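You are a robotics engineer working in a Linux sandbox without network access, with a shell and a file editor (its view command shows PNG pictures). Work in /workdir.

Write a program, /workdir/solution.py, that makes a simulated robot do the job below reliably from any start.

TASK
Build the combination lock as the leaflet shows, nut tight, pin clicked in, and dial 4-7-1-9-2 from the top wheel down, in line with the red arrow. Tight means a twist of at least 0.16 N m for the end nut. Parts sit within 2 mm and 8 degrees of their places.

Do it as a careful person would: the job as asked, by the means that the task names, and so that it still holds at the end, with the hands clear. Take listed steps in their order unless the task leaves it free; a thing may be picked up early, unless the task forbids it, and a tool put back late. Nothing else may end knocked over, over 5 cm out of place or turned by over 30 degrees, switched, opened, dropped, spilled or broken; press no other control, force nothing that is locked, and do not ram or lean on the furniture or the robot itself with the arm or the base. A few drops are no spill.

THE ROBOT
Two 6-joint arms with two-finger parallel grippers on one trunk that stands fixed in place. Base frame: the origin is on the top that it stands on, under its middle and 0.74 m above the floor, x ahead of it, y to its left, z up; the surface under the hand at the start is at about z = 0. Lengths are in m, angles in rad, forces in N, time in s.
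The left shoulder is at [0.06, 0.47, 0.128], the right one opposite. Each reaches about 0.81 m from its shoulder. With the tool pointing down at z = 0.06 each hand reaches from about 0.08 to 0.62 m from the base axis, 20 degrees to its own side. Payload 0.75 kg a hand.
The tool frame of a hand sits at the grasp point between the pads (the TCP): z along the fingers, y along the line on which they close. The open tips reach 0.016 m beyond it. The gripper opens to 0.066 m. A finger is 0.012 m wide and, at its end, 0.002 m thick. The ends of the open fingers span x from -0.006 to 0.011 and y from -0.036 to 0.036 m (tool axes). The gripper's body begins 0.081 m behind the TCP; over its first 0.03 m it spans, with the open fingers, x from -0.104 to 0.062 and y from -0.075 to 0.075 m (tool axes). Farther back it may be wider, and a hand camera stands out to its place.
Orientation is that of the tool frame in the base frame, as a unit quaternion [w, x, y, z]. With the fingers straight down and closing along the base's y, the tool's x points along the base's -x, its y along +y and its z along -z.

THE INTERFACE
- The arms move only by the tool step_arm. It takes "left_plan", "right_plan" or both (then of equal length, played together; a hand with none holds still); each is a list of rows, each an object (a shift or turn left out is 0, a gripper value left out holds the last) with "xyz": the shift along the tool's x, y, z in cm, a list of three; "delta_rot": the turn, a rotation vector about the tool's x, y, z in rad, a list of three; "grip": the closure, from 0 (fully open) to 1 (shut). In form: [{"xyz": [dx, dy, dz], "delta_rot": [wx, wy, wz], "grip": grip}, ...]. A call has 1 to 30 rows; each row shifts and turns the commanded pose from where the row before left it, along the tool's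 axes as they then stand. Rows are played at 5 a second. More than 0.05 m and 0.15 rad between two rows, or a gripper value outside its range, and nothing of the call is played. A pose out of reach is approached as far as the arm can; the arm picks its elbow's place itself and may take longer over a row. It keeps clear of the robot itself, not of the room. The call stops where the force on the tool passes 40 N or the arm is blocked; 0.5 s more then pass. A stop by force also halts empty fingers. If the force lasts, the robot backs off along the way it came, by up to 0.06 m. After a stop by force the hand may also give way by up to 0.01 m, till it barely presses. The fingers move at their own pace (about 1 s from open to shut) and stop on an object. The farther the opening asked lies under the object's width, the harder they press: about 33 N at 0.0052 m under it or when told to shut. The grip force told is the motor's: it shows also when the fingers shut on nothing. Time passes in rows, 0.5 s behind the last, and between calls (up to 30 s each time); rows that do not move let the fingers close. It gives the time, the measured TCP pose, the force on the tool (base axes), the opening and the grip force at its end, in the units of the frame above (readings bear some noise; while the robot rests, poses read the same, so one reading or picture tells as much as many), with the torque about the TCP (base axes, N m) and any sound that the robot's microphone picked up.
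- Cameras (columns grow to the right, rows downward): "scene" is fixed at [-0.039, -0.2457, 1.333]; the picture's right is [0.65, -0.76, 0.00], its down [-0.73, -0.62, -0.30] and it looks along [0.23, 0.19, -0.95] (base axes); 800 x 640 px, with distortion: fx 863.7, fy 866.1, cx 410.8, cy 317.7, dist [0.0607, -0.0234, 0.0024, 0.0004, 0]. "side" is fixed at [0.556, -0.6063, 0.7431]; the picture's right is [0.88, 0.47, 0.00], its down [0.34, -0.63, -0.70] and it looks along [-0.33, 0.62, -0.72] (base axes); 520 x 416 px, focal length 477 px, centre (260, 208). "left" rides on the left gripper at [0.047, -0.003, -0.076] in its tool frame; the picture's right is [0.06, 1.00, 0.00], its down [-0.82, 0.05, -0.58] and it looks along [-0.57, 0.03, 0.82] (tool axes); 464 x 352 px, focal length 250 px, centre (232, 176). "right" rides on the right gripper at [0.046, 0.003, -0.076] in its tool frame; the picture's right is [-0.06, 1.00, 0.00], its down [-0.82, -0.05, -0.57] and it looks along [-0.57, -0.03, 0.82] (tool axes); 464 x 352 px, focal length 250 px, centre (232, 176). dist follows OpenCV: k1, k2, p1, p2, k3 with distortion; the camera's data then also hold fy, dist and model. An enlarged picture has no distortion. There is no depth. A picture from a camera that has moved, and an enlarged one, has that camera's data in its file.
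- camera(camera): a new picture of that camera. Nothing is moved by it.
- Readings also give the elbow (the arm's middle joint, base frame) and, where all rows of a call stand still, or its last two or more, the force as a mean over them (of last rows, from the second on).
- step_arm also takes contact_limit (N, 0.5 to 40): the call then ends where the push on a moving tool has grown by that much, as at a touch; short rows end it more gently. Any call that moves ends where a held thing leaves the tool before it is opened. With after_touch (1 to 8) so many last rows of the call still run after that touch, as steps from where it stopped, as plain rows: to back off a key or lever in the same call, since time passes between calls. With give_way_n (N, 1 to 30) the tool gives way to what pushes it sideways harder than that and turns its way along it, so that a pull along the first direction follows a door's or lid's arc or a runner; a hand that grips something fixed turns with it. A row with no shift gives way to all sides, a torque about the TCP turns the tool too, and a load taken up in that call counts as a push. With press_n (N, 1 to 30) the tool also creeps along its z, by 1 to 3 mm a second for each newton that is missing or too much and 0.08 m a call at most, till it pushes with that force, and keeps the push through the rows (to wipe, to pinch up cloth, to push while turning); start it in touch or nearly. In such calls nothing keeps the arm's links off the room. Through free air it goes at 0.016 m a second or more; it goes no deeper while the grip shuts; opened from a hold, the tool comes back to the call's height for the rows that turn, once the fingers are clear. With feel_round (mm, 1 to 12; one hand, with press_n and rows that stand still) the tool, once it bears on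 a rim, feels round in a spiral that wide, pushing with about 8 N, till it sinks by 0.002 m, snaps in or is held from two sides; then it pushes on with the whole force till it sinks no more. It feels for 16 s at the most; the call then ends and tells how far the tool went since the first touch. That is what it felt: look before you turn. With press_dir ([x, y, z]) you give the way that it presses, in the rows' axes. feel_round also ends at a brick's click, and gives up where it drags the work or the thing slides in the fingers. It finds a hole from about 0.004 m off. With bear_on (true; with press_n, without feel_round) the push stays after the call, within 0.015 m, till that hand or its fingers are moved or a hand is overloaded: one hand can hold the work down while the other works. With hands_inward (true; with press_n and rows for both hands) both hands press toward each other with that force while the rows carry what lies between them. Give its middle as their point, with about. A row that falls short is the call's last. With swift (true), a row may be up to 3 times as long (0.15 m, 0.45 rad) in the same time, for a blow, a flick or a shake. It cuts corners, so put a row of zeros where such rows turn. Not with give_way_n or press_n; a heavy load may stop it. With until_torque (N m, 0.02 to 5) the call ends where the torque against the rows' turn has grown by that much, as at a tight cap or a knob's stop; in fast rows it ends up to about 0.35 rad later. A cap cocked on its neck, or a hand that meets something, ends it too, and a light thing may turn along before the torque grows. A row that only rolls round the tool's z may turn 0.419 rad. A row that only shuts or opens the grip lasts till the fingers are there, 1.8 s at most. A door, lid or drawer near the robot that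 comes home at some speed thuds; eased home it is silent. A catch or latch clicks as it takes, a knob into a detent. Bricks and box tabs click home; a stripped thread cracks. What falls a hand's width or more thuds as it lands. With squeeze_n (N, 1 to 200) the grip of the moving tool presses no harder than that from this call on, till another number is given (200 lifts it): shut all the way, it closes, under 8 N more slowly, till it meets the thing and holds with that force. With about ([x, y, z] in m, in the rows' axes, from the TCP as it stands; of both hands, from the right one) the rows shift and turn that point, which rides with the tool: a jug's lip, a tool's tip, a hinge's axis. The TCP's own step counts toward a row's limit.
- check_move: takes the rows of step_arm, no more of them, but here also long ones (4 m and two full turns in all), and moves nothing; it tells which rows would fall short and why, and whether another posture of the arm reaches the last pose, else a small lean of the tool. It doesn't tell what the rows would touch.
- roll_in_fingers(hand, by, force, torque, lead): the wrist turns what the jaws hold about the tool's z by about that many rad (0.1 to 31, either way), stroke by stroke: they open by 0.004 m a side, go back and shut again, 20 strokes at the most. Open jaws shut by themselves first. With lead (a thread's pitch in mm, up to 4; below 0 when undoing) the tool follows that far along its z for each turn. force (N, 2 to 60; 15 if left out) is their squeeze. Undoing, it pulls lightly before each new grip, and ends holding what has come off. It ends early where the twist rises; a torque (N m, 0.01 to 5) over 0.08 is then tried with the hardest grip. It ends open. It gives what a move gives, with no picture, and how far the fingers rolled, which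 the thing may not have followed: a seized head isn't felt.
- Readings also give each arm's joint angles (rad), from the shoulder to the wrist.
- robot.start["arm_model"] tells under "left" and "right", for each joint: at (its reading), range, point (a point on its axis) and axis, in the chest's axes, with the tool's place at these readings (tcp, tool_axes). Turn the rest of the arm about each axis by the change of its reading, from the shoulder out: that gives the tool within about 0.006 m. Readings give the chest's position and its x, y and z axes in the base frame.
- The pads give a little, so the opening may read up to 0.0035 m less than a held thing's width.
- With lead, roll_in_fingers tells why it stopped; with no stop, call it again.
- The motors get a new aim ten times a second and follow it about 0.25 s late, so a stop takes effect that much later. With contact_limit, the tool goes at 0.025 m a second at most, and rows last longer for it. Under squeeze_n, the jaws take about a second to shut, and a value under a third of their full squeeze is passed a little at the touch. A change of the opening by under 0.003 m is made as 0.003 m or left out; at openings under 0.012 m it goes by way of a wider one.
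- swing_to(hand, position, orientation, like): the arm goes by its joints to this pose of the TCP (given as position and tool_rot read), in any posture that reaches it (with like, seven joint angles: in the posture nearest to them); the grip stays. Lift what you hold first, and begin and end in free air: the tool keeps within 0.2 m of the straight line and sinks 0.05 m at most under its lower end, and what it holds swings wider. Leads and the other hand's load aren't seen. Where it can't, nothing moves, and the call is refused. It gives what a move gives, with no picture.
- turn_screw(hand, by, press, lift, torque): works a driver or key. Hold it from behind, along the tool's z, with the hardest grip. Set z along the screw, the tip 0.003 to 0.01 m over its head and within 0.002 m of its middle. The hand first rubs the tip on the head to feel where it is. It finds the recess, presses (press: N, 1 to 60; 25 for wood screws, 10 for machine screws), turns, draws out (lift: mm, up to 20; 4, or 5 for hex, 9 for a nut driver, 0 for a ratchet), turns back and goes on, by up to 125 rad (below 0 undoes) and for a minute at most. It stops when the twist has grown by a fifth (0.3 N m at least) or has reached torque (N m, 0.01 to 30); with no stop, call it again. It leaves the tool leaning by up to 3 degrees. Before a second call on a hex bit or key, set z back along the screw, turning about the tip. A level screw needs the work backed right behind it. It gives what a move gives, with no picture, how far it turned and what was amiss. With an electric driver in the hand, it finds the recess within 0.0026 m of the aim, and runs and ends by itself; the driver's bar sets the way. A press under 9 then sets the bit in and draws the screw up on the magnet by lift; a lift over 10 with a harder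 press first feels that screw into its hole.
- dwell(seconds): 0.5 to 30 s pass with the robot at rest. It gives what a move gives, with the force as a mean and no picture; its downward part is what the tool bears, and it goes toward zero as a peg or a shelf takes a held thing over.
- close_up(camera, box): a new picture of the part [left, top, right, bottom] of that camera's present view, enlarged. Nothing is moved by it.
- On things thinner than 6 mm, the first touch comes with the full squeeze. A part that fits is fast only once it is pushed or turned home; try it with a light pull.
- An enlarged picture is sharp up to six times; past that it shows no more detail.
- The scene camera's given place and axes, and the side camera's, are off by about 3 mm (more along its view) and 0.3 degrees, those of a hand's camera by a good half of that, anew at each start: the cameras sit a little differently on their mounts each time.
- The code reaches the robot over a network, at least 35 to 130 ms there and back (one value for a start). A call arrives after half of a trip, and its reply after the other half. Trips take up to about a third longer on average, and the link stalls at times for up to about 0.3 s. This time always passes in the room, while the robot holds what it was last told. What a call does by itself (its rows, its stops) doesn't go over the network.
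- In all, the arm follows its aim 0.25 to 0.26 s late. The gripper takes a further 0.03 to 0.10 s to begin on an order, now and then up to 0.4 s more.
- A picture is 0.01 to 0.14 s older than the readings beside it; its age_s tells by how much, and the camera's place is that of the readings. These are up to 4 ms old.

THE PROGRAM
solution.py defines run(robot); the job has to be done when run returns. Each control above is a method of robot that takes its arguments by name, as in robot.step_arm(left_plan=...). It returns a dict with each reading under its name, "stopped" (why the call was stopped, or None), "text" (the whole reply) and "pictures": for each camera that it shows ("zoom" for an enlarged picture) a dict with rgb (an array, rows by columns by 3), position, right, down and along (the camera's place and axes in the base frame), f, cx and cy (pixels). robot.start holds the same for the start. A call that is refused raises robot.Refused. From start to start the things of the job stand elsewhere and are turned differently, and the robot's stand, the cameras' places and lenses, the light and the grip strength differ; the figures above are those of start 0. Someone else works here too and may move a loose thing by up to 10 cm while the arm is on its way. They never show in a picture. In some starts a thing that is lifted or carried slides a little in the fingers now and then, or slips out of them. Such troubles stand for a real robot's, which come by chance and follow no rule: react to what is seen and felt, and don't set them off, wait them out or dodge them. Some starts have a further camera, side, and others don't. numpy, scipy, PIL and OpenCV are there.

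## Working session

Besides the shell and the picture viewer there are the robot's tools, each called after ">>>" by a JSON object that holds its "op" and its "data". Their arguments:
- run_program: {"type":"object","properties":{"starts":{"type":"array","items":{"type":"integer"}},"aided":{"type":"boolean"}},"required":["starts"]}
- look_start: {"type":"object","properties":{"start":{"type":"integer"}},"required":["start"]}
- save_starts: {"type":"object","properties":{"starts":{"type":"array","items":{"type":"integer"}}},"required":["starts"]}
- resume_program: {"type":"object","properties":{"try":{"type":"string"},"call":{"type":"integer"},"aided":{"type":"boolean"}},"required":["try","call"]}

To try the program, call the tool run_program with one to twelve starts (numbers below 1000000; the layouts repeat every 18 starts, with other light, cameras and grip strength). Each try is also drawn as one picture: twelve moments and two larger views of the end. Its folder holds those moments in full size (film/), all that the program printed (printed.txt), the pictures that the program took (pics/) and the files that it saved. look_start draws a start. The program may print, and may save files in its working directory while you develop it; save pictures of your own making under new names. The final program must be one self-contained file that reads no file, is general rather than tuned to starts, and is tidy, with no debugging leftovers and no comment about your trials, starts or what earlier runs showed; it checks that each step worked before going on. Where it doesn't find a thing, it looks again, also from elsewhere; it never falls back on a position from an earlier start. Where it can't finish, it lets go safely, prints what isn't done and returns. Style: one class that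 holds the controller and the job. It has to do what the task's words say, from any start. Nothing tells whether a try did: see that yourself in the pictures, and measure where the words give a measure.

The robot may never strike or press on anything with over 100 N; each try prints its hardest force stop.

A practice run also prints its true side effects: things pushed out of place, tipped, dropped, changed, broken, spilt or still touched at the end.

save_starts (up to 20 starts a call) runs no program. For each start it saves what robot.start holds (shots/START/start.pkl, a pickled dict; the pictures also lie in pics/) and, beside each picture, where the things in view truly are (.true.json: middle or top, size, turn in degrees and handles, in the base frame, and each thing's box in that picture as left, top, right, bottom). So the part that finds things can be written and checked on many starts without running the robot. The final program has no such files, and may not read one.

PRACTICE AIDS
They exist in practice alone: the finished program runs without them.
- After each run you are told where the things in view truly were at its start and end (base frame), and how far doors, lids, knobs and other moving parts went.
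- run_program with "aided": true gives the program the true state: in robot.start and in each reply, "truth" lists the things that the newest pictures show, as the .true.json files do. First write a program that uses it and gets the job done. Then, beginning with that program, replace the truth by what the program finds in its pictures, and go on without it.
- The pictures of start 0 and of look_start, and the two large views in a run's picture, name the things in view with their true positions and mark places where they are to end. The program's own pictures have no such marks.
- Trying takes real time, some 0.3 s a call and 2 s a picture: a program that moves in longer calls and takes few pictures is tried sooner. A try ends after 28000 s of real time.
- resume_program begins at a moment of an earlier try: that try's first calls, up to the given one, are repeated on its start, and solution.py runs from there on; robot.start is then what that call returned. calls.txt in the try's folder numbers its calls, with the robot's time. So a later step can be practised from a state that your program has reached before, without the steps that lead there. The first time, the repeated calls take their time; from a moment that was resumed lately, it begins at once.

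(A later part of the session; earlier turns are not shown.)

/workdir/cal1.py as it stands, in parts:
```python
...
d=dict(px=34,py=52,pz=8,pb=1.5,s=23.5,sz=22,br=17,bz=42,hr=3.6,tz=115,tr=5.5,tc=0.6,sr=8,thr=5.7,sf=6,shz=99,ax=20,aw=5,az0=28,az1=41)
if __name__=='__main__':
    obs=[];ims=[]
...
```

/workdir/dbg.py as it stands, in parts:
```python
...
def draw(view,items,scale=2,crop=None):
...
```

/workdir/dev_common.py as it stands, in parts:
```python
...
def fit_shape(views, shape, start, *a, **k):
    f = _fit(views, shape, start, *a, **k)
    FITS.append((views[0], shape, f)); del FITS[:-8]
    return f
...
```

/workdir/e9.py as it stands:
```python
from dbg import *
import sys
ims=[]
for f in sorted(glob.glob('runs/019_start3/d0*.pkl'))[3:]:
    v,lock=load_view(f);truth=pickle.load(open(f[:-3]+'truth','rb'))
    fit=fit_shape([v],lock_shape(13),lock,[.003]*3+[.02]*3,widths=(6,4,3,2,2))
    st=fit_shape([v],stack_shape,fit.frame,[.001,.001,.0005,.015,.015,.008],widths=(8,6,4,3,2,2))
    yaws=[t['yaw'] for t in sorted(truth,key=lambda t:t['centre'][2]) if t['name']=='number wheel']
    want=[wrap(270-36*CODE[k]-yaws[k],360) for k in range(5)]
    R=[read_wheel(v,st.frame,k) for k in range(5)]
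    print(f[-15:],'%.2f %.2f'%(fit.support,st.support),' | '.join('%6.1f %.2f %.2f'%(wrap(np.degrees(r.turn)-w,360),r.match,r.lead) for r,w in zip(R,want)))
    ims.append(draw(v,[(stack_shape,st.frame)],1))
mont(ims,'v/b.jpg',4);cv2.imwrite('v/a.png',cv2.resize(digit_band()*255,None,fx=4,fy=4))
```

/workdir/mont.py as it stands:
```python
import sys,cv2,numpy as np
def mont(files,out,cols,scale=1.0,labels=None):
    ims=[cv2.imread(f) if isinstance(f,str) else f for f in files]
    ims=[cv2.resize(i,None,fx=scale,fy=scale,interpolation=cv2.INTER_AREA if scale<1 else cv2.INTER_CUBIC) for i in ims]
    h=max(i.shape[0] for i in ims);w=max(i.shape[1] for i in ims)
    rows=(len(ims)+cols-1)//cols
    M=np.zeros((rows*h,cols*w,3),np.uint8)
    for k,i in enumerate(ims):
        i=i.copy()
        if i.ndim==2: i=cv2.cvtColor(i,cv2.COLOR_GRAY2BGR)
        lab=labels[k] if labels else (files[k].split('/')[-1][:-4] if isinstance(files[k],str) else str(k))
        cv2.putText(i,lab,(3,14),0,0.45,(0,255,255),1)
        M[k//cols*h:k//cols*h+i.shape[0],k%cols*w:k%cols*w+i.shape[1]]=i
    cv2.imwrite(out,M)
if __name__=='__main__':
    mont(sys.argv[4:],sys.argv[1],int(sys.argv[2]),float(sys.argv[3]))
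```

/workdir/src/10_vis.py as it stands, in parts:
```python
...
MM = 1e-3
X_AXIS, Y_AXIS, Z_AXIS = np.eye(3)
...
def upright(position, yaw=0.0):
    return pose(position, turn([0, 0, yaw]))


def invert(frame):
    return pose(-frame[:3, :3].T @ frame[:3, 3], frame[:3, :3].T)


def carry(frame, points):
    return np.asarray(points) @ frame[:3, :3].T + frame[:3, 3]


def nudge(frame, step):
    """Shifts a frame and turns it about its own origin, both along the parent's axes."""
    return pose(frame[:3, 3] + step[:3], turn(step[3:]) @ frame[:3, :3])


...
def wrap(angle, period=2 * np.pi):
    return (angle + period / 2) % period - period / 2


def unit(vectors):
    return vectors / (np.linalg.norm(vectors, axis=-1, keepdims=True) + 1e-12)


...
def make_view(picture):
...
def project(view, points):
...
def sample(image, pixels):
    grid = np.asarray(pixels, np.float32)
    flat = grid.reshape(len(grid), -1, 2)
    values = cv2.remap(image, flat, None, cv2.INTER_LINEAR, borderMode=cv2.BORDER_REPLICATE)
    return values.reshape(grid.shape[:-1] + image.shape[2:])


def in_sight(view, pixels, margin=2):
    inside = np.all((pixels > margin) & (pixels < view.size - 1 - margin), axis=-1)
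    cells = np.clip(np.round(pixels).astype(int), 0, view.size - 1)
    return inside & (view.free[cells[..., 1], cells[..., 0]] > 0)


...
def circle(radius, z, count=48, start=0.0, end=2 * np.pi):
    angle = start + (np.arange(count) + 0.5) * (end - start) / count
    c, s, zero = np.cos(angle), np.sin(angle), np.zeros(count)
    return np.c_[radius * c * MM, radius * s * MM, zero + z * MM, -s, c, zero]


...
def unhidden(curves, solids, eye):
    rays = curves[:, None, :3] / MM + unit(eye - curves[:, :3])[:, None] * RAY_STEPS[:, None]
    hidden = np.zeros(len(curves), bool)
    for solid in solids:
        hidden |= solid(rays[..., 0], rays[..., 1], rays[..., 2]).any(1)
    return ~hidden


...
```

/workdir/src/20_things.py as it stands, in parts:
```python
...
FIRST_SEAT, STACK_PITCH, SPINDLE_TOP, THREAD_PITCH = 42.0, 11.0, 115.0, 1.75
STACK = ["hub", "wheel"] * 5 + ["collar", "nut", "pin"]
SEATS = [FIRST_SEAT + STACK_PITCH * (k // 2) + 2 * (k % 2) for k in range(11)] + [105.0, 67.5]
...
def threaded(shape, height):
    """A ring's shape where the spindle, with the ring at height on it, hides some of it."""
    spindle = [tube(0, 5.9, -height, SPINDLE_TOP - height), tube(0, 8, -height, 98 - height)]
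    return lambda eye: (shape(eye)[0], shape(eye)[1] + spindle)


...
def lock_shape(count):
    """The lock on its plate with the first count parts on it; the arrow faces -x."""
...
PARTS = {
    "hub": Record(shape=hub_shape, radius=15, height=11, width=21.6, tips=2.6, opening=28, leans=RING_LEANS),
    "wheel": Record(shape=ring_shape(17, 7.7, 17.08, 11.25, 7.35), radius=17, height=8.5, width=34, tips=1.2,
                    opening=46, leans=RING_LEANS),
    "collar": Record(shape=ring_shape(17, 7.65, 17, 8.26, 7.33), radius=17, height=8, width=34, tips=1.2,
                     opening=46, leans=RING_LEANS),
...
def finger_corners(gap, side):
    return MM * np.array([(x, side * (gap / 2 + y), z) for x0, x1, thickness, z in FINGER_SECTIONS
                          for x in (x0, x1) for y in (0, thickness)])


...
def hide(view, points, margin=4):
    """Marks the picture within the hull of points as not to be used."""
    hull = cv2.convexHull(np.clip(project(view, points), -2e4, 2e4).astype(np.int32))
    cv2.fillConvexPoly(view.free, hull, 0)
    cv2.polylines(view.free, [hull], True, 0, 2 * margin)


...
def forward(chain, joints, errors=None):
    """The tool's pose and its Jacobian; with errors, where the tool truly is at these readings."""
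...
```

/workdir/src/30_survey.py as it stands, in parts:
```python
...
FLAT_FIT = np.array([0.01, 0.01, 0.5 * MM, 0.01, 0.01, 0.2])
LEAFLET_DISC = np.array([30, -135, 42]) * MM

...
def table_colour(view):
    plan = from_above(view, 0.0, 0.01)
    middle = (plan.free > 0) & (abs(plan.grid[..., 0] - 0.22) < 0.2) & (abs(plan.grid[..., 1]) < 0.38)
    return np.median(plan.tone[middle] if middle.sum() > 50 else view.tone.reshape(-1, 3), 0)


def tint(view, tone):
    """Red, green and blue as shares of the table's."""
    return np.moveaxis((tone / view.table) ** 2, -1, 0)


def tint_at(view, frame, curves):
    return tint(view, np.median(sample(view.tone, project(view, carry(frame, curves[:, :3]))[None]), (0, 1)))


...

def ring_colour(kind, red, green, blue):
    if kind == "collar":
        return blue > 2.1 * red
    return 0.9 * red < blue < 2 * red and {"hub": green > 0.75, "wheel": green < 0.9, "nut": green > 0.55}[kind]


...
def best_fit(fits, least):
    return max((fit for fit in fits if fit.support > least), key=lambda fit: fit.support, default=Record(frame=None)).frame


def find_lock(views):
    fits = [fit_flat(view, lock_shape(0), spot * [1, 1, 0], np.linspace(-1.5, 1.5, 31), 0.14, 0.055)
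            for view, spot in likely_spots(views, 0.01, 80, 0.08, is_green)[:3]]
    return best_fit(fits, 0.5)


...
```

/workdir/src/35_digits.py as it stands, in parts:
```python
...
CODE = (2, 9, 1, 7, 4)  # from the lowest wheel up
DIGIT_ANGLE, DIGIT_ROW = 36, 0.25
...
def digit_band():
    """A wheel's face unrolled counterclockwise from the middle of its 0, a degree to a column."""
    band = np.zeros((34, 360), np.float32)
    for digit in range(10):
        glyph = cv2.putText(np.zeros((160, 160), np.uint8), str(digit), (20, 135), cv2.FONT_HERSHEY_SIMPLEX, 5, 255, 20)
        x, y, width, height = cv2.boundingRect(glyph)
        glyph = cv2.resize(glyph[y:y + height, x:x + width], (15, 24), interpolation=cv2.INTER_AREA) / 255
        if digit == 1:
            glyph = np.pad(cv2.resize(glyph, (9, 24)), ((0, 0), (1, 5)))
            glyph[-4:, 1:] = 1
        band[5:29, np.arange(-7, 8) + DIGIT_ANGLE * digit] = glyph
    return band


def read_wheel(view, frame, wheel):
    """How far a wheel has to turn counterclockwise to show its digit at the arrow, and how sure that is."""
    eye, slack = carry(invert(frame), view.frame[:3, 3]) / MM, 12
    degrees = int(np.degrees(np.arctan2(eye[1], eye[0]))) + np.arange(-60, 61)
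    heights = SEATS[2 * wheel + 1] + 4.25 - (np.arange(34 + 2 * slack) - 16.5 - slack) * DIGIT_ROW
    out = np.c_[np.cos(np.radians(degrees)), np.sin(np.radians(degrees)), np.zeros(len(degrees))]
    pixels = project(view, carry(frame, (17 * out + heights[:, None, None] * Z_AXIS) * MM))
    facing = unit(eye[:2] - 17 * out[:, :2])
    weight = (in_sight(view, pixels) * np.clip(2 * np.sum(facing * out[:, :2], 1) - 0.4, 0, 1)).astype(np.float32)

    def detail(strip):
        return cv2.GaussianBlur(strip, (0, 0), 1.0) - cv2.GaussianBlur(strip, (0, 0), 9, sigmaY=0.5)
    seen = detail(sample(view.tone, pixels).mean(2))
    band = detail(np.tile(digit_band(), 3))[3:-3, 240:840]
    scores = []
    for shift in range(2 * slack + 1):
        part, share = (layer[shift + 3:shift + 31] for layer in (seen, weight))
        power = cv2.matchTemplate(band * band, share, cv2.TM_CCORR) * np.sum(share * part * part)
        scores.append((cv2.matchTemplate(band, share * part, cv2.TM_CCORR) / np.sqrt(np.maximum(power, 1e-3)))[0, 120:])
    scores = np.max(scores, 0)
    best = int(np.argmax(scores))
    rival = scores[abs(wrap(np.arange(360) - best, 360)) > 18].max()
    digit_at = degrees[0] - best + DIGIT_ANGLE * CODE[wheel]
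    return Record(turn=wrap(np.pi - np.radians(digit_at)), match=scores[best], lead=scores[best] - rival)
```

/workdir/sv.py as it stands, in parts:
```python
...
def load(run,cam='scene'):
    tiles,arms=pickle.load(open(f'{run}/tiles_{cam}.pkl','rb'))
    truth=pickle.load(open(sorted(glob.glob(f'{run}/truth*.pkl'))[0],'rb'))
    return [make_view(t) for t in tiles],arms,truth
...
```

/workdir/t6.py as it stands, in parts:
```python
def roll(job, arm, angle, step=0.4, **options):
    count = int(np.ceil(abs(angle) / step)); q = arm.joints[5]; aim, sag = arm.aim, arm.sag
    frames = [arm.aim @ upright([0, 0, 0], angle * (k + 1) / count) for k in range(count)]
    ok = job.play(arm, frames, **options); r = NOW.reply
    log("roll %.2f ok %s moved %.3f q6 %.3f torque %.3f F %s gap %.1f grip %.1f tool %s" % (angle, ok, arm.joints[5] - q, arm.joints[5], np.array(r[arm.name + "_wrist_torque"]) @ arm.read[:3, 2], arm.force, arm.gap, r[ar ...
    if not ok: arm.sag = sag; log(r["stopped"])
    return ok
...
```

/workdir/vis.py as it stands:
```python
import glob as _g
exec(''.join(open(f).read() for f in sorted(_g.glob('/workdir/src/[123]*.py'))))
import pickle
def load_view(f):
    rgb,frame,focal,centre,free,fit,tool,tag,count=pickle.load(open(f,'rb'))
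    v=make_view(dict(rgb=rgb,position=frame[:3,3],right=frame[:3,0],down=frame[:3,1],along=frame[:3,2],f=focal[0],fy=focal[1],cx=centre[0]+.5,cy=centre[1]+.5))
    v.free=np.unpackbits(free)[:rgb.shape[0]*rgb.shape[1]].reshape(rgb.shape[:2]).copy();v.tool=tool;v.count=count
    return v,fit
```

```bash
cd /workdir && cat > e10.py <<'EOF'
from dbg import *
# average the real digits as the hand camera shows them
acc=np.zeros((34,360));w=np.zeros((34,360))
band=digit_band()
for f in sorted(glob.glob('runs/019_start3/d0*.pkl'))[3:]:
    if 'd013' in f: continue
    v,lock=load_view(f);truth=pickle.load(open(f[:-3]+'truth','rb'))
    fit=fit_shape([v],lock_shape(13),lock,[.003]*3+[.02]*3,widths=(6,4,3,2,2))
    F=fit_shape([v],stack_shape,fit.frame,[.001,.001,.0005,.015,.015,.008],widths=(8,6,4,3,2,2)).frame
    eye=carry(invert(F),v.frame[:3,3])/MM;b=np.degrees(np.arctan2(eye[1],eye[0]))
    for k in range(5):
        r=read_wheel(v,F,k)
        if r.lead<0.05: continue
        zero=180-np.degrees(r.turn)-36*CODE[k]
        for d in range(10):
            a=zero+36*d
            if abs(wrap(a-b,360))>38: continue
            deg=np.radians(a+np.arange(-18,18));out=np.c_[np.cos(deg),np.sin(deg),0*deg]
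            h=SEATS[2*k+1]+4.25-(np.arange(58)-28.5)*.25
            px=project(v,carry(F,(17*out+h[:,None,None]*Z_AXIS)*MM))
            if not in_sight(v,px)[16:42].all(): continue
            s=sample(v.tone,px).mean(2);t=np.roll(band,18-36*d,1)[3:31,:36]
            m=cv2.matchTemplate(s,t,cv2.TM_CCOEFF_NORMED)[:,0];y=m.argmax()-3
            if y<0 or y>24: continue
            p=s[y:y+34];p=(p-np.percentile(p[4:30],30))/(np.percentile(p[4:30],98)-np.percentile(p[4:30],30))
            wt=(np.hypot(*eye[:2])-17)/np.linalg.norm(eye-[0,0,h[29]]);wt=wt**3
            acc[:,36*d:36*d+36]+=wt*p;w[:,36*d:36*d+36]+=wt
A=acc/np.maximum(w,1e-9)
cv2.imwrite('v/a.png',cv2.resize((np.clip(np.vstack([A,np.roll(band,18,1)]),0,1)*255).astype(np.uint8),None,fx=5,fy=5,interpolation=cv2.INTER_CUBIC))
EOF
python3 e10.py
```

```text
(no output)
```

View /workdir/v/a.png

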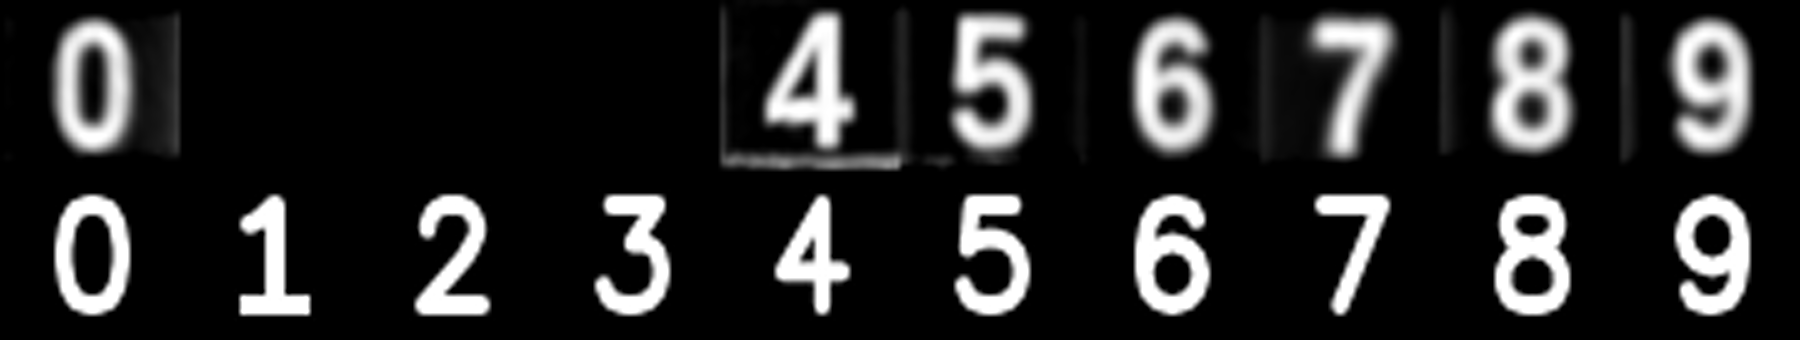

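```bash
cd /workdir && python3 - <<'EOF'
s=open('src/35_digits.py').read()
s=s.replace("5, 255, 20)","5, 255, 23)").replace("(15, 24), inter","(15, 26), inter").replace("(9, 24)","(9, 26)").replace("band[5:29,","band[4:30,")
open('src/35_digits.py','w').write(s)
EOF
python3 e9.py 2>/dev/null | cut -c1-140; ls runs/015_start3/*.pkl runs/015_start5/*.pkl runs/015_start1/*.pkl runs/014_start*/state*.pkl | tr '\n' ' '; ls runs/015_start3/pics | tail -5; cat runs/015_start3/pics/$(ls runs/015_start3/pics | grep json | tail -1) | head -c 600; tail -3 runs/015_start3/calls.txt | cut -c1-200
```

```text
d004_digits.pkl 0.76 0.72 -116.0 1.00 0.00 |   -0.0 0.86 0.13 |   -1.0 0.87 0.17 |    1.0 0.90 0.20 |    0.0 0.82 0.10
d005_digits.pkl 0.86 0.81  112.0 1.00 0.00 |    1.0 0.88 0.19 |    0.0 0.88 0.20 |    1.0 0.92 0.22 |    0.0 0.88 0.14
d006_digits.pkl 0.76 0.84   78.0 1.00 0.00 |    2.0 0.88 0.15 |    0.0 0.92 0.20 |    0.0 0.93 0.17 |    0.0 0.92 0.20
d007_digits.pkl 0.90 0.75    1.0 0.90 0.12 |   -0.0 0.90 0.17 |   -1.0 0.89 0.19 |    0.0 0.91 0.17 |   -1.0 0.87 0.13
d008_before.pkl 0.94 0.84    1.0 0.81 0.04 |   -0.0 0.83 0.11 |   -1.0 0.83 0.08 |    1.0 0.85 0.14 |    0.0 0.81 0.07
d009_turned.pkl 0.91 0.79    0.0 0.80 0.08 |   -1.0 0.77 0.00 |   -1.0 0.80 0.03 |    1.0 0.87 0.14 |   -3.0 0.74 0.02
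d010_before.pkl 0.90 0.79    0.0 0.82 0.04 |    0.0 0.82 0.10 |   -1.0 0.82 0.11 |    1.0 0.85 0.13 |   -1.0 0.87 0.11
d011_turned.pkl 0.88 0.85    0.0 0.80 0.07 |   71.0 0.77 0.00 |   -1.0 0.79 0.02 |    1.0 0.82 0.12 |    1.0 0.86 0.12
d012_before.pkl 0.92 0.78    0.0 0.82 0.04 |   -1.0 0.82 0.11 |   -1.0 0.82 0.11 |    1.0 0.87 0.09 |   -1.0 0.90 0.18
d013_turned.pkl 0.72 0.58 -107.0 0.67 0.05 |  -77.0 0.66 0.02 |   27.0 0.62 0.03 |  -55.0 0.79 0.07 |   76.0 0.58 0.07
d014_before.pkl 0.93 0.67    1.0 0.84 0.06 |   -0.0 0.87 0.16 |   -1.0 0.84 0.11 |    0.0 0.92 0.14 |    2.0 0.88 0.19
d015_turned.pkl 0.93 0.78    1.0 0.80 0.11 |    2.0 0.83 0.08 |    1.0 0.88 0.05 |    2.0 0.86 0.17 |   -1.0 0.88 0.08
d016_before.pkl 0.94 0.72    1.0 0.84 0.06 |    0.0 0.87 0.16 |    0.0 0.88 0.14 |    0.0 0.91 0.13 |    1.0 0.91 0.22
d017_turned.pkl 0.95 0.80   -1.0 0.80 0.12 |   -1.0 0.82 0.06 |   -1.0 0.85 0.06 |    0.0 0.92 0.19 |   -2.0 0.86 0.05
t3/d018_end.pkl 0.89 0.68    0.0 0.85 0.07 |   -1.0 0.86 0.16 |   -1.0 0.85 0.13 |    1.0 0.91 0.18 |    1.0 0.89 0.19
runs/014_start0/state_01_c82.pkl runs/014_start0/state_02_c114.pkl runs/015_start1/state_01_c114.pkl runs/015_start1/state_02_c162.pkl runs/015_start1/state_03_c206.pkl runs/015_start1/tiles_scene.pkl runs/015_start1/tiles_side.pkl runs/015_start1/truth028.pkl runs/015_start3/state_01_c82.pkl runs/015_start3/state_02_c123.pkl runs/015_start3/state_03_c156.pkl runs/015_start3/state_04_c190.pkl runs/015_start3/state_05_c258.pkl runs/015_start3/state_06_c293.pkl runs/015_start3/state_07_c349.pkl runs/015_start3/state_08_c381.pkl runs/015_start3/state_09_c437.pkl runs/015_start3/state_10_c467.pkl runs/015_start3/state_11_c502.pkl runs/015_start3/tiles_scene.pkl runs/015_start3/tiles_side.pkl runs/015_start3/truth028.pkl runs/015_start5/state_01_c81.pkl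 runs/015_start5/state_02_c135.pkl runs/015_start5/state_03_c180.pkl runs/015_start5/state_04_c218.pkl runs/015_start5/state_05_c271.pkl runs/015_start5/state_06_c313.pkl runs/015_start5/state_07_c350.pkl runs/015_start5/state_08_c384.pkl runs/015_start5/state_09_c418.pkl runs/015_start5/tiles_scene.pkl runs/015_start5/tiles_side.pkl runs/015_start5/truth028.pkl runs/015_start5/truth441.pkl runs/015_start5/truth475.pkl runs/015_start5/truth477.pkl runs/015_start5/truth479.pkl 543_zoom.png
544_zoom.json
544_zoom.png
547_zoom.json
547_zoom.png
{"position": [0.2878, -0.1611, 0.2225], "right": [-0.5573, 0.8265, 0.0795], "down": [0.7191, 0.4325, 0.544], "along": [0.4152, 0.3604, -0.8353], "f": 444.7, "cx": 240.9, "cy": 312.9, "age_s": 0.038}500 504.4 s step_arm
501 505.6 s step_arm
502 505.7 s close_up
```

```bash
cd /workdir && cat > e11.py <<'EOF'
from dbg import *
import os
def post_views():
    for run in ('runs/015_start3','runs/015_start5','runs/015_start1','runs/014_start0'):
        calls=[l.split() for l in open(run+'/calls.txt') if l[0].isdigit()]
        zooms=[int(c[0]) for c in calls if c[3]=='close_up']
        files=sorted(glob.glob(run+'/pics/*_zoom.png'))
        for sf in sorted(glob.glob(run+'/state_*.pkl')):
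            st=pickle.load(open(sf,'rb'));call=int(sf.split('_c')[-1][:-4])
            if call not in zooms or len(zooms)!=len(files): continue
            f=files[zooms.index(call)];d=json.load(open(f[:-3]+'json'));d['rgb']=cv2.imread(f)[...,::-1].copy()
            v=make_view(d);arm=min(st['arms'],key=lambda a:np.linalg.norm((a.read@a.mount)[:3,3]-v.frame[:3,3]))
            mount=invert(forward(arm.chain,arm.joints)[0])@v.frame;cam=forward(arm.chain,arm.joints,arm.errors)[0]@mount
            v.frame,v.tool=cam@nudge(np.eye(4),arm.errors[12:]),cam@invert(arm.mount)
            for side in (1,-1): hide(v,carry(v.tool,finger_corners(arm.gap,side)))
            fit=fit_shape([v],lock_shape(st['count']-1),arm.lock,[.002]*3+[.01]*3,widths=(6,4,3,2,2))
            yield run[-6:],st['count'],v,fit
if __name__=='__main__':
    ims=[];labs=[]
    for run,c,v,fit in post_views():
        ims.append(draw(v,[(threaded(PARTS[STACK[c-1]].shape,SEATS[c-1]),fit.frame@upright([0,0,SEATS[c-1]*MM]))],1)[20:330,80:400]);labs.append(f'{run} {c} {fit.support:.2f}')
    mont(ims,'v/a.jpg',6,1,labs);print(len(ims))
EOF
python3 e11.py
```

```text
25
```

View /workdir/v/a.jpg

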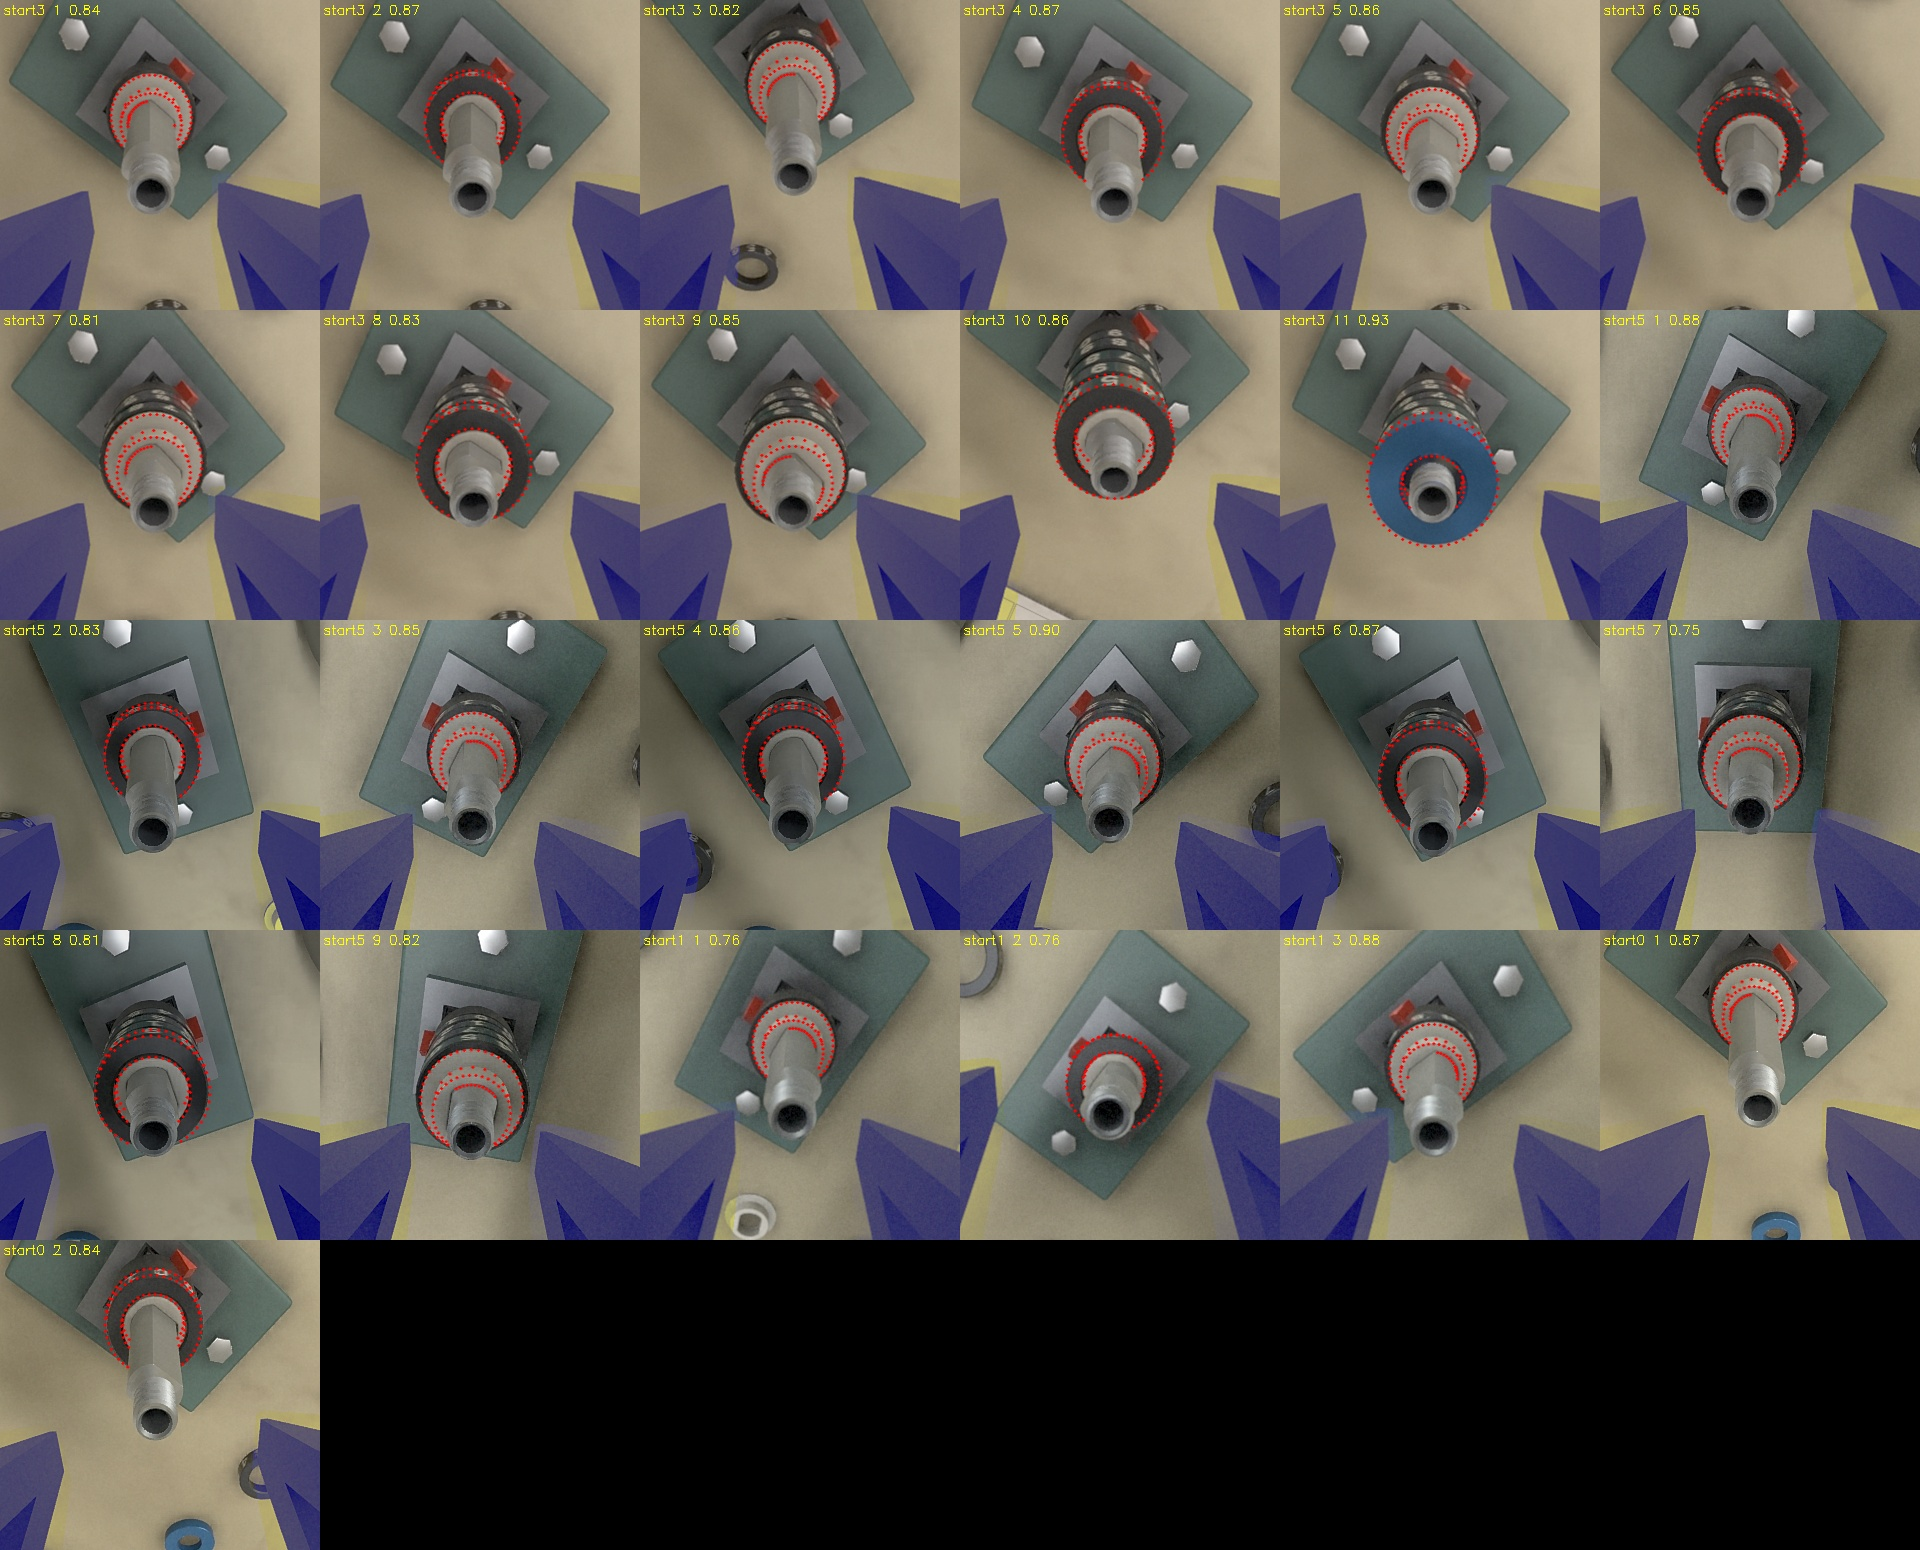

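```bash
cd /workdir && cat >> src/30_survey.py <<'EOF'


def find_mounted(view, lock, count):
    """The next part where it sits or hangs on the spindle: its pose in the lock's frame, or None."""
    kind, seat, fits = STACK[count], SEATS[count], []
    face = {"hub": circle(13.3, 1.5), "wheel": circle(14, 8), "collar": circle(13, 8), "nut": circle(11, 10),
            "pin": circle(3, 75)}[kind]
    for height in np.arange(seat, SPINDLE_TOP + 1, 4):
        shape = PARTS[kind].shape if kind == "pin" else threaded(PARTS[kind].shape, height)
        play = 0.7 * MM if height == seat else 2 * MM
        fit = fit_shape([view], shape, lock @ upright([0, 0, height * MM]), [play, play, 2 * MM, 0.02, 0.02, 0.3],
                        widths=(5, 4, 3, 2, 2))
        shown = unhidden(face, shape(Z_AXIS)[1], carry(invert(fit.frame), view.frame[:3, 3]))
        colours = tint(view, sample(view.tone, project(view, carry(fit.frame, face[shown, :3]))[None])[0])
        fit.frame = invert(lock) @ fit.frame
        fit.support *= np.mean(has_colour(kind, *colours)) > 0.8
        fit.support += 0.1 * (abs(fit.frame[2, 3] / MM - seat) < 2)
        fits.append(fit)
    return best_fit(fits, 0.6)
EOF
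python3 - <<'EOF'
s=open('src/30_survey.py').read()
s=s.replace('''def ring_colour(kind, red, green, blue):
    if kind == "collar":
        return blue > 2.1 * red
    return 0.9 * red < blue < 2 * red and {"hub": green > 0.75, "wheel": green < 0.9, "nut": green > 0.55}[kind]
''','''def has_colour(kind, red, green, blue):
    grey = (blue > 0.9 * red) & (blue < 2 * red)
    return {"hub": grey & (green > 0.7), "wheel": grey & (green < 0.7), "nut": grey & (green > 0.5),
            "collar": blue > 2.1 * red, "pin": red > 1.4 * green}[kind]
''').replace("ring_colour(","has_colour(")
open('src/30_survey.py','w').write(s)
EOF
cat > e12.py <<'EOF'
from e11 import *
G=find_lock.__globals__
_bf=G['best_fit'];SUP=[]
def bf(fits,least):
    SUP[:]=[(round(f.frame[2,3]*1e3,1),round(f.support,2)) for f in sorted(fits,key=lambda f:-f.support)[:2]];return _bf(fits,least)
G['best_fit']=bf
for run,c,v,fit in post_views():
    v.table=table_colour(v)
    # brightest-quartile table estimate
    ring=sample(v.tone,project(v,carry(fit.frame,circle(72,0)[:,:3]))[None])[0];ok=in_sight(v,project(v,carry(fit.frame,circle(72,0)[:,:3])))
    v.table=np.median(ring[ok],0)
    s=f'{run} {c:2d} {STACK[c-1]:6s} {SEATS[c-1]:.0f} n{ok.sum():2d} '
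    k=STACK[c-1];s+=str(tint_at(v,fit.frame@upright([0,0,SEATS[c-1]*MM]),circle(13.5,1.5 if k=='hub' else 8)).round(2))
    for cc in (c-1,c,c-3):
        if cc<0: continue
        r=find_mounted(v,fit.frame,cc);s+=' | '+' '.join('%5.1f/%.2f'%x for x in SUP)
    print(s)
EOF
time python3 e12.py
```

```text
start3  1 hub    42 n25 [0.81 0.86 1.02] |  43.3/0.92  44.1/0.82 |  43.4/0.10  47.8/0.00
start3  2 wheel  44 n32 [0.23 0.25 0.32] |  45.2/0.94  44.4/0.94 |  52.3/0.10  57.2/0.00
start3  3 hub    53 n29 [0.81 0.84 0.94] |  54.1/0.96  55.0/0.96 |  53.7/0.10  58.3/0.00 |  54.5/0.86  53.0/0.85
start3  4 wheel  55 n31 [0.23 0.25 0.33] |  54.6/0.82  57.7/0.57 |  63.1/0.10  67.5/0.00 |  54.0/0.74  54.8/0.74
start3  5 hub    64 n26 [0.87 0.92 1.07] |  64.8/0.91  65.8/0.90 |  65.7/0.10  69.8/0.00 |  64.1/0.80  65.3/0.80
start3  6 wheel  66 n32 [0.21 0.23 0.29] |  66.1/0.87  65.6/0.84 |  73.9/0.10  78.8/0.00 |  65.4/0.77  65.8/0.73
start3  7 hub    75 n26 [0.83 0.85 1.  ] |  76.0/0.87  78.5/0.69 |  75.8/0.10  80.4/0.00 |  75.8/0.80  76.2/0.80
start3  8 wheel  77 n32 [0.22 0.24 0.31] |  76.7/0.93  77.1/0.91 |  85.6/0.10  88.5/0.00 |  76.7/0.84  76.3/0.83
start3  9 hub    86 n26 [0.86 0.89 1.03] |  86.8/0.92  89.6/0.52 |  86.7/0.10  91.1/0.00 |  86.3/0.85  86.7/0.83
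start3 10 wheel  88 n29 [0.25 0.27 0.34] |  87.8/0.97  87.7/0.97 |  95.7/0.10  99.5/0.00 |  87.7/0.87  89.3/0.61
start3 11 collar 97 n30 [0.2  0.42 0.85] |  95.5/0.98  99.2/0.47 | 105.6/0.10 109.1/0.00 |  85.4/0.10  88.2/0.00
start5  1 hub    42 n27 [1.09 1.17 1.42] |  43.3/0.98  42.4/0.98 |  43.8/0.10  47.2/0.00
start5  2 wheel  44 n31 [0.37 0.41 0.55] |  44.8/0.96  45.3/0.93 |  51.8/0.10  57.2/0.00
start5  3 hub    53 n25 [1.11 1.17 1.43] |  54.3/0.98  53.3/0.97 |  54.8/0.10  58.4/0.00 |  53.6/0.87  52.5/0.87
start5  4 wheel  55 n31 [0.32 0.36 0.44] |  54.0/0.95  54.9/0.93 |  62.9/0.10  69.7/0.00 |  53.6/0.87  54.0/0.86
start5  5 hub    64 n26 [0.84 0.89 1.09] |  64.4/0.97  64.9/0.97 |  65.9/0.10  68.5/0.00 |  63.9/0.88  65.1/0.88
start5  6 wheel  66 n32 [0.25 0.27 0.34] |  64.5/0.79  68.0/0.65 |  76.0/0.10  78.2/0.00 |  65.0/0.74  65.0/0.72
start5  7 hub    75 n26 [0.88 0.92 1.07] |  76.1/1.01  75.3/1.01 |  76.0/0.10  80.0/0.00 |  75.7/0.91  74.6/0.90
start5  8 wheel  77 n31 [0.2  0.23 0.31] |  75.4/0.86  78.7/0.71 |  86.6/0.10  89.8/0.00 |  76.6/0.79  75.5/0.77
start5  9 hub    86 n28 [0.96 1.01 1.2 ] |  86.2/1.01  86.4/0.97 |  87.2/0.10  91.7/0.00 |  86.0/0.93  86.2/0.90
start1  1 hub    42 n26 [0.86 0.91 1.07] |  43.5/0.89  44.5/0.77 |  44.8/0.10  46.6/0.00
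start1  2 wheel  44 n29 [0.35 0.38 0.5 ] |  44.7/0.96  46.0/0.92 |  51.2/0.10  57.0/0.00
start1  3 hub    53 n24 [0.89 0.93 1.11] |  54.6/0.90  55.4/0.79 |  54.4/0.10  57.9/0.00 |  54.9/0.81  53.5/0.77
start0  1 hub    42 n28 [0.83 0.87 1.02] |  42.6/0.10  43.7/0.10 |  43.9/0.10  47.7/0.00
start0  2 wheel  44 n29 [0.23 0.26 0.33] |  44.5/0.85  45.5/0.76 | 112.6/0.13  53.8/0.10
real	0m7.445s
user	0m7.540s
sys	0m0.081s
```

```bash
cd /workdir && python3 - <<'EOF'
s=open('src/30_survey.py').read()
s=s.replace('(blue > 0.9 * red) & (blue < 2 * red)','(blue > 0.85 * red) & (blue < 2 * red)').replace('"hub": grey & (green > 0.7)','"hub": grey & (green > 0.58)').replace('*colours)) > 0.8','*colours)) > 0.7')
s=s.replace("abs(fit.frame[2, 3] / MM - seat) < 2)","abs(fit.frame[2, 3] / MM - seat) < SEATED)")
s=s.replace('LEAFLET_DISC = np','SEATED = 3.0\nLEAFLET_DISC = np')
s=s.replace('''    kind, seat, fits = STACK[count], SEATS[count], []
''','''    kind, seat, fits = STACK[count], SEATS[count], []
    around = project(view, carry(lock, circle(72, 0)[:, :3]))
    view.table = np.median(sample(view.tone, around[None])[0][in_sight(view, around)], 0)
''')
open('src/30_survey.py','w').write(s)

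s=open('src/35_digits.py').read()
a=s.index('def read_wheel')
s=s[:a]+'''def wheel_scores(view, frame, wheel):
    """How well a wheel's face fits each counterclockwise turn, in degrees, that would bring its digit to the arrow."""
    eye, slack = carry(invert(frame), view.frame[:3, 3]) / MM, 12
    degrees = int(np.degrees(np.arctan2(eye[1], eye[0]))) + np.arange(-60, 61)
    heights = SEATS[2 * wheel + 1] + 4.25 - (np.arange(34 + 2 * slack) - 16.5 - slack) * DIGIT_ROW
    out = np.c_[np.cos(np.radians(degrees)), np.sin(np.radians(degrees)), np.zeros(len(degrees))]
    pixels = project(view, carry(frame, (17 * out + heights[:, None, None] * Z_AXIS) * MM))
    facing = np.sum(unit(eye[:2] - 17 * out[:, :2]) * out[:, :2], 1)
    weight = (in_sight(view, pixels) * np.clip(2 * facing - 0.4, 0, 1)).astype(np.float32)

    def detail(strip):
        return cv2.GaussianBlur(strip, (0, 0), 1.0) - cv2.GaussianBlur(strip, (0, 0), 9, sigmaY=0.5)
    seen, band = detail(sample(view.tone, pixels).mean(2)), detail(np.tile(digit_band(), 3))[3:-3, 360:840]
    scores = []
    for shift in range(2 * slack + 1):
        part, share = (layer[shift + 3:shift + 31] for layer in (seen, weight))
        power = cv2.matchTemplate(band * band, share, cv2.TM_CCORR) * np.sum(share * part * part)
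        match = cv2.matchTemplate(band, share * part, cv2.TM_CCORR) / np.sqrt(np.maximum(power, 1e-3))
        scores.append(match[0] * min(share.mean() / 0.15, 1))
    return np.roll(np.max(scores, 0), 180 - degrees[0] - DIGIT_ANGLE * CODE[wheel])


def best_turn(scores):
    """The turn that the scores of some views speak for, or None where they leave doubt."""
    total = np.sum(scores, 0)
    best = np.argmax(total)
    rival = total[abs(wrap(np.arange(360) - best, 360)) > 18].max()
    return wrap(np.radians(best)) if total[best] - rival > 0.1 and total[best] > 0.55 * len(scores) else None
'''
open('src/35_digits.py','w').write(s)
s=open('e9.py').read()
s=s.replace("R=[read_wheel(v,st.frame,k) for k in range(5)]","R=[rw(v,st.frame,k) for k in range(5)]").replace("ims=[]","""ims=[]
def rw(v,F,k):
    s=wheel_scores(v,F,k);b=s.argmax();return Record(turn=wrap(np.radians(b)),match=s[b],lead=s[b]-s[abs(wrap(np.arange(360)-b,360))>18].max())""")
open('e9.py','w').write(s)
EOF
python3 e9.py 2>/dev/null | cut -c1-140 | head -5; python3 e12.py | tail -4;  python3 e8.py scene | grep rings | cut -c1-90
```

```text
d004_digits.pkl 0.76 0.72 -108.0 0.24 0.04 |    0.0 0.86 0.13 |   -1.0 0.87 0.17 |    1.0 0.90 0.20 |    0.0 0.82 0.10
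d005_digits.pkl 0.86 0.81 -101.0 0.29 0.01 |    1.0 0.88 0.19 |    0.0 0.88 0.20 |    1.0 0.92 0.22 |    0.0 0.88 0.14
d006_digits.pkl 0.76 0.84   45.0 0.20 0.02 |    2.0 0.88 0.15 |    0.0 0.92 0.20 |    0.0 0.93 0.17 |    0.0 0.92 0.20
d007_digits.pkl 0.90 0.75    1.0 0.90 0.12 |    0.0 0.90 0.17 |   -1.0 0.89 0.19 |    0.0 0.91 0.17 |   -1.0 0.87 0.13
d008_before.pkl 0.94 0.84    1.0 0.81 0.04 |    0.0 0.83 0.11 |   -1.0 0.83 0.08 |    1.0 0.85 0.14 |    0.0 0.81 0.07
start1  2 wheel  44 n29 [0.35 0.38 0.5 ] |  44.7/0.96  46.0/0.92 |  51.2/0.10  57.0/0.00
start1  3 hub    53 n24 [0.89 0.93 1.11] |  54.6/0.90  55.4/0.89 |  54.4/0.10  57.9/0.10 |  54.9/0.81  53.5/0.77
start0  1 hub    42 n28 [0.83 0.87 1.02] |  43.7/0.94  42.6/0.94 |  43.9/0.10  47.7/0.00
start0  2 wheel  44 n29 [0.23 0.26 0.33] |  44.5/0.85  45.5/0.76 |  87.8/0.26  92.5/0.17
      rings 12 mean [7.9 0.8] dev 3.3 yaw 1 minsup 0.66 bad [] 3.2s
      rings 12 mean [1.8 4.4] dev 1.3 yaw 1 minsup 0.84 bad [] 3.2s
      rings 12 mean [-2.   0.7] dev 1.4 yaw 1 minsup 0.88 bad [] 4.0s
      rings 12 mean [3.  2.9] dev 1.2 yaw 1 minsup 0.81 bad [] 2.5s
      rings 12 mean [5.7 0.2] dev 1.3 yaw 0 minsup 0.78 bad [] 4.0s
      rings 12 mean [4.  1.5] dev 2.3 yaw 1 minsup 0.85 bad [] 2.7s
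      rings 12 mean [ 2.1 -7.8] dev 2.7 yaw 2 minsup 0.70 bad [] 3.4s
      rings 12 mean [-9.4 -1.1] dev 0.9 yaw 1 minsup 0.82 bad [] 3.0s
      rings 12 mean [ 2.2 -2.2] dev 1.4 yaw 1 minsup 0.77 bad [] 3.1s
      rings 12 mean [2.4 0.5] dev 2.0 yaw 1 minsup 0.85 bad [] 2.7s
      rings 12 mean [-4.2  1.1] dev 1.1 yaw 1 minsup 0.79 bad [] 3.7s
      rings 12 mean [-4. -3.] dev 2.4 yaw 1 minsup 0.65 bad [] 3.3s
      rings 12 mean [-3.2 -4.6] dev 1.4 yaw 1 minsup 0.82 bad [] 3.4s
      rings 12 mean [13.4  6.6] dev 2.4 yaw 1 minsup 0.83 bad [] 3.1s
      rings 12 mean [1.4 3.8] dev 1.8 yaw 1 minsup 0.71 bad [] 3.9s
      rings 12 mean [1.6 6.8] dev 1.9 yaw 1 minsup 0.76 bad [] 3.2s
```

```bash
cd /workdir && head -12 runs/018_start3/log.txt | cut -c1-200; grep -E "lower|steer" runs/018_start3/log.txt | tail -14 | cut -c1-170; grep -h "stopped" runs/01[678]_start3/log.txt | cut -c1-420 | head
```

```text
   0.0 c541  sight_held -> True sup 0.88/104 d001 held [-1.04  0.26 17.71] gap 28.5 axis [2.8 0.1] yaw -162.1
   0.0 c541  sight_lock -> [320.1 -129.2 -0.0] sup 0.93/98 0.90/98 d002 res [ 0.1  -0.03  0.06  0.02 -0.35 -0.07] local [-0.05  0.03 -0.04  0.02  0.07  0.03]
   0.0 c541  lower right [320.4 -129.6 125.7] 0.0040
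 545.7 c542   steer -> True z 132.9 miss [-1.   0.9 -0.1  0.1  0.5  0. ] sag [-1 -6 -8  2  3  0] F [6.2 7.8 0.5] gap 28.5
 546.9 c543   steer -> True z 128.6 miss [-0.3 -0.1  0.3 -0.1  0.2  0. ] sag [-1 -6 -9  2  7  0] F [1.  0.9 3.8] gap 28.5
 547.9 c544   steer -> True z 126.8 miss [-0.2  0.1 -1.1 -0.  -0.   0.1] sag [-1 -5 -9  1  6  0] F [-4.  -4.6  2.2] gap 28.5
 547.9 c544  lower -> 0.0011 
 547.9 c545     TRUE  nut [0.319, -0.13, 0.116] -58.0 0;  pin [0.381, -0.346, 0.044] -77.0 0; body [0.317, -0.13, 0.063] -90.0 0;
 557.0 c546  roll 2.37 ok True moved 2.366 q6 2.396 lag 0.0076 torque -0.138 F [-0.1  0.2  2. ] gap 28.5 grip 33.0 tool [320.6 -129.1 126.1]
 557.0 c547     TRUE  nut [0.319, -0.129, 0.116] 168.0 1;  pin [0.381, -0.346, 0.044] -77.0 0; body [0.317, -0.13, 0.063] -91.0 1;
 558.1 c548  grip -> None gap 42.6 z 125.3
 560.7 c549  roll -3.60 ok True moved -3.591 q6 -1.189 lag -0.0127 torque 0.061 F [-2.1 -2.1  0.2] gap 42.6 grip 0.1 tool [319.9 -130.5 123.7]
 741.7 c654    steer -> True z 186.2 miss [-0.8  0.5  0.6  0.3  0.3  0.1] sag [ 3 -5 -1 -1  2 10] F [2.1 1.  0.1] gap 16.3
 742.5 c655    steer -> True z 186.1 miss [-0.6 -0.1  0.1  0.2  0.3  0.1] sag [ 3 -5 -1 -1  4 10] F [3.7 5.8 2.7] gap 16.3
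 742.5 c655   lower right [320.4 -130.3 174.0] 0.0050
 743.6 c656    steer -> True z 181.7 miss [ 1.1  0.1 -0.6  0.2 -0.1  0.1] sag [ 3 -5  1 -1  1 10] F [3.1 4.6 2.7] gap 16.3
 744.9 c657    steer -> True z 178.7 miss [-0.4 -0.2 -2.   0.1  0.4  0.1] sag [ 3 -5  4 -1 -2 10] F [2.6 3.3 3.2] gap 16.3
 745.8 c658    steer -> True z 172.4 miss [-0.3 -0.7  1.6  0.1  0.1  0.1] sag [ 3 -7  3 -1  0 10] F [0.9 2.1 3.3] gap 16.3
 745.8 c658   lower -> -0.0016 
 745.8 c658  lower right [320.6 -129.4 134.9] 0.0060
 747.0 c659   steer -> True z 166.0 miss [-0.2  0.2  0.5  0.1  0.   0.1] sag [ 3 -6  3 -1  1 10] F [ 0.3 -0.6  3. ] gap 16.3
 748.2 c660   steer -> True z 162.0 miss [ 0.6 -0.4 -2.1 -0.3  0.1 -0. ] sag [ 3 -6  3 -1  0 10] F [4.1 5.1 6. ] gap 16.3
 749.4 c661   steer -> True z 157.3 miss [ 0.4 -0.3 -1.3 -0.2  0.2 -0.1] sag [ 3 -3  1 -2  3 10] F [0.4 1.  5.6] gap 16.3
 750.6 c662   steer -> True z 155.6 miss [-0.7 -1.1 -4.2 -0.4  0.6 -0.2] sag [ 3  1  3 -1  2 10] F [0.3 0.9 8.8] gap 16.3
 751.8 c663   steer -> True z 154.7 miss [-0.9 -1.3 -5.1 -0.4  0.7 -0.2] sag [ 3  6  4 -1  2 10] F [-0.9 -0.8 10.3] gap 16.3
 751.8 c663  lower -> 0.0198 
 672.8 c546     !! roll_in_fingers {'stopped': 'the arm has no room for the strokes', 'fingers rolled': 0.052, 'strokes': 3}
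stopped: the arm has no room for the strokes
 728.1 c548     !! roll_in_fingers {'stopped': 'the arm has no room for the strokes', 'fingers rolled': 0.052, 'strokes': 3}
stopped: the arm has no room for the strokes
 844.9 c552     !! roll_in_fingers {'stopped': 'the arm has no room for the strokes', 'fingers rolled': 0.052, 'strokes': 3}
stopped: the arm has no room for the strokes
 626.1 c597     !! step_arm {'stopped': 'stopped in row 11 (right hand): the held thing left the tool; the commanded pose is now the measured one', 'stopped in row 11 (right hand)': 'the held thing left the tool; the commanded pose is now the measured one'}
 709.8 c617     !! step_arm {'stopped': 'stopped in row 20 (right hand): the held thing left the tool; the commanded pose is now the measured one', 'stopped in row 20 (right hand)': 'the held thing left the tool; the commanded pose is now the measured one'}
 709.8 c617  stopped in row 20 (right hand): the held thing left the tool; the commanded pose is now the measured one
```

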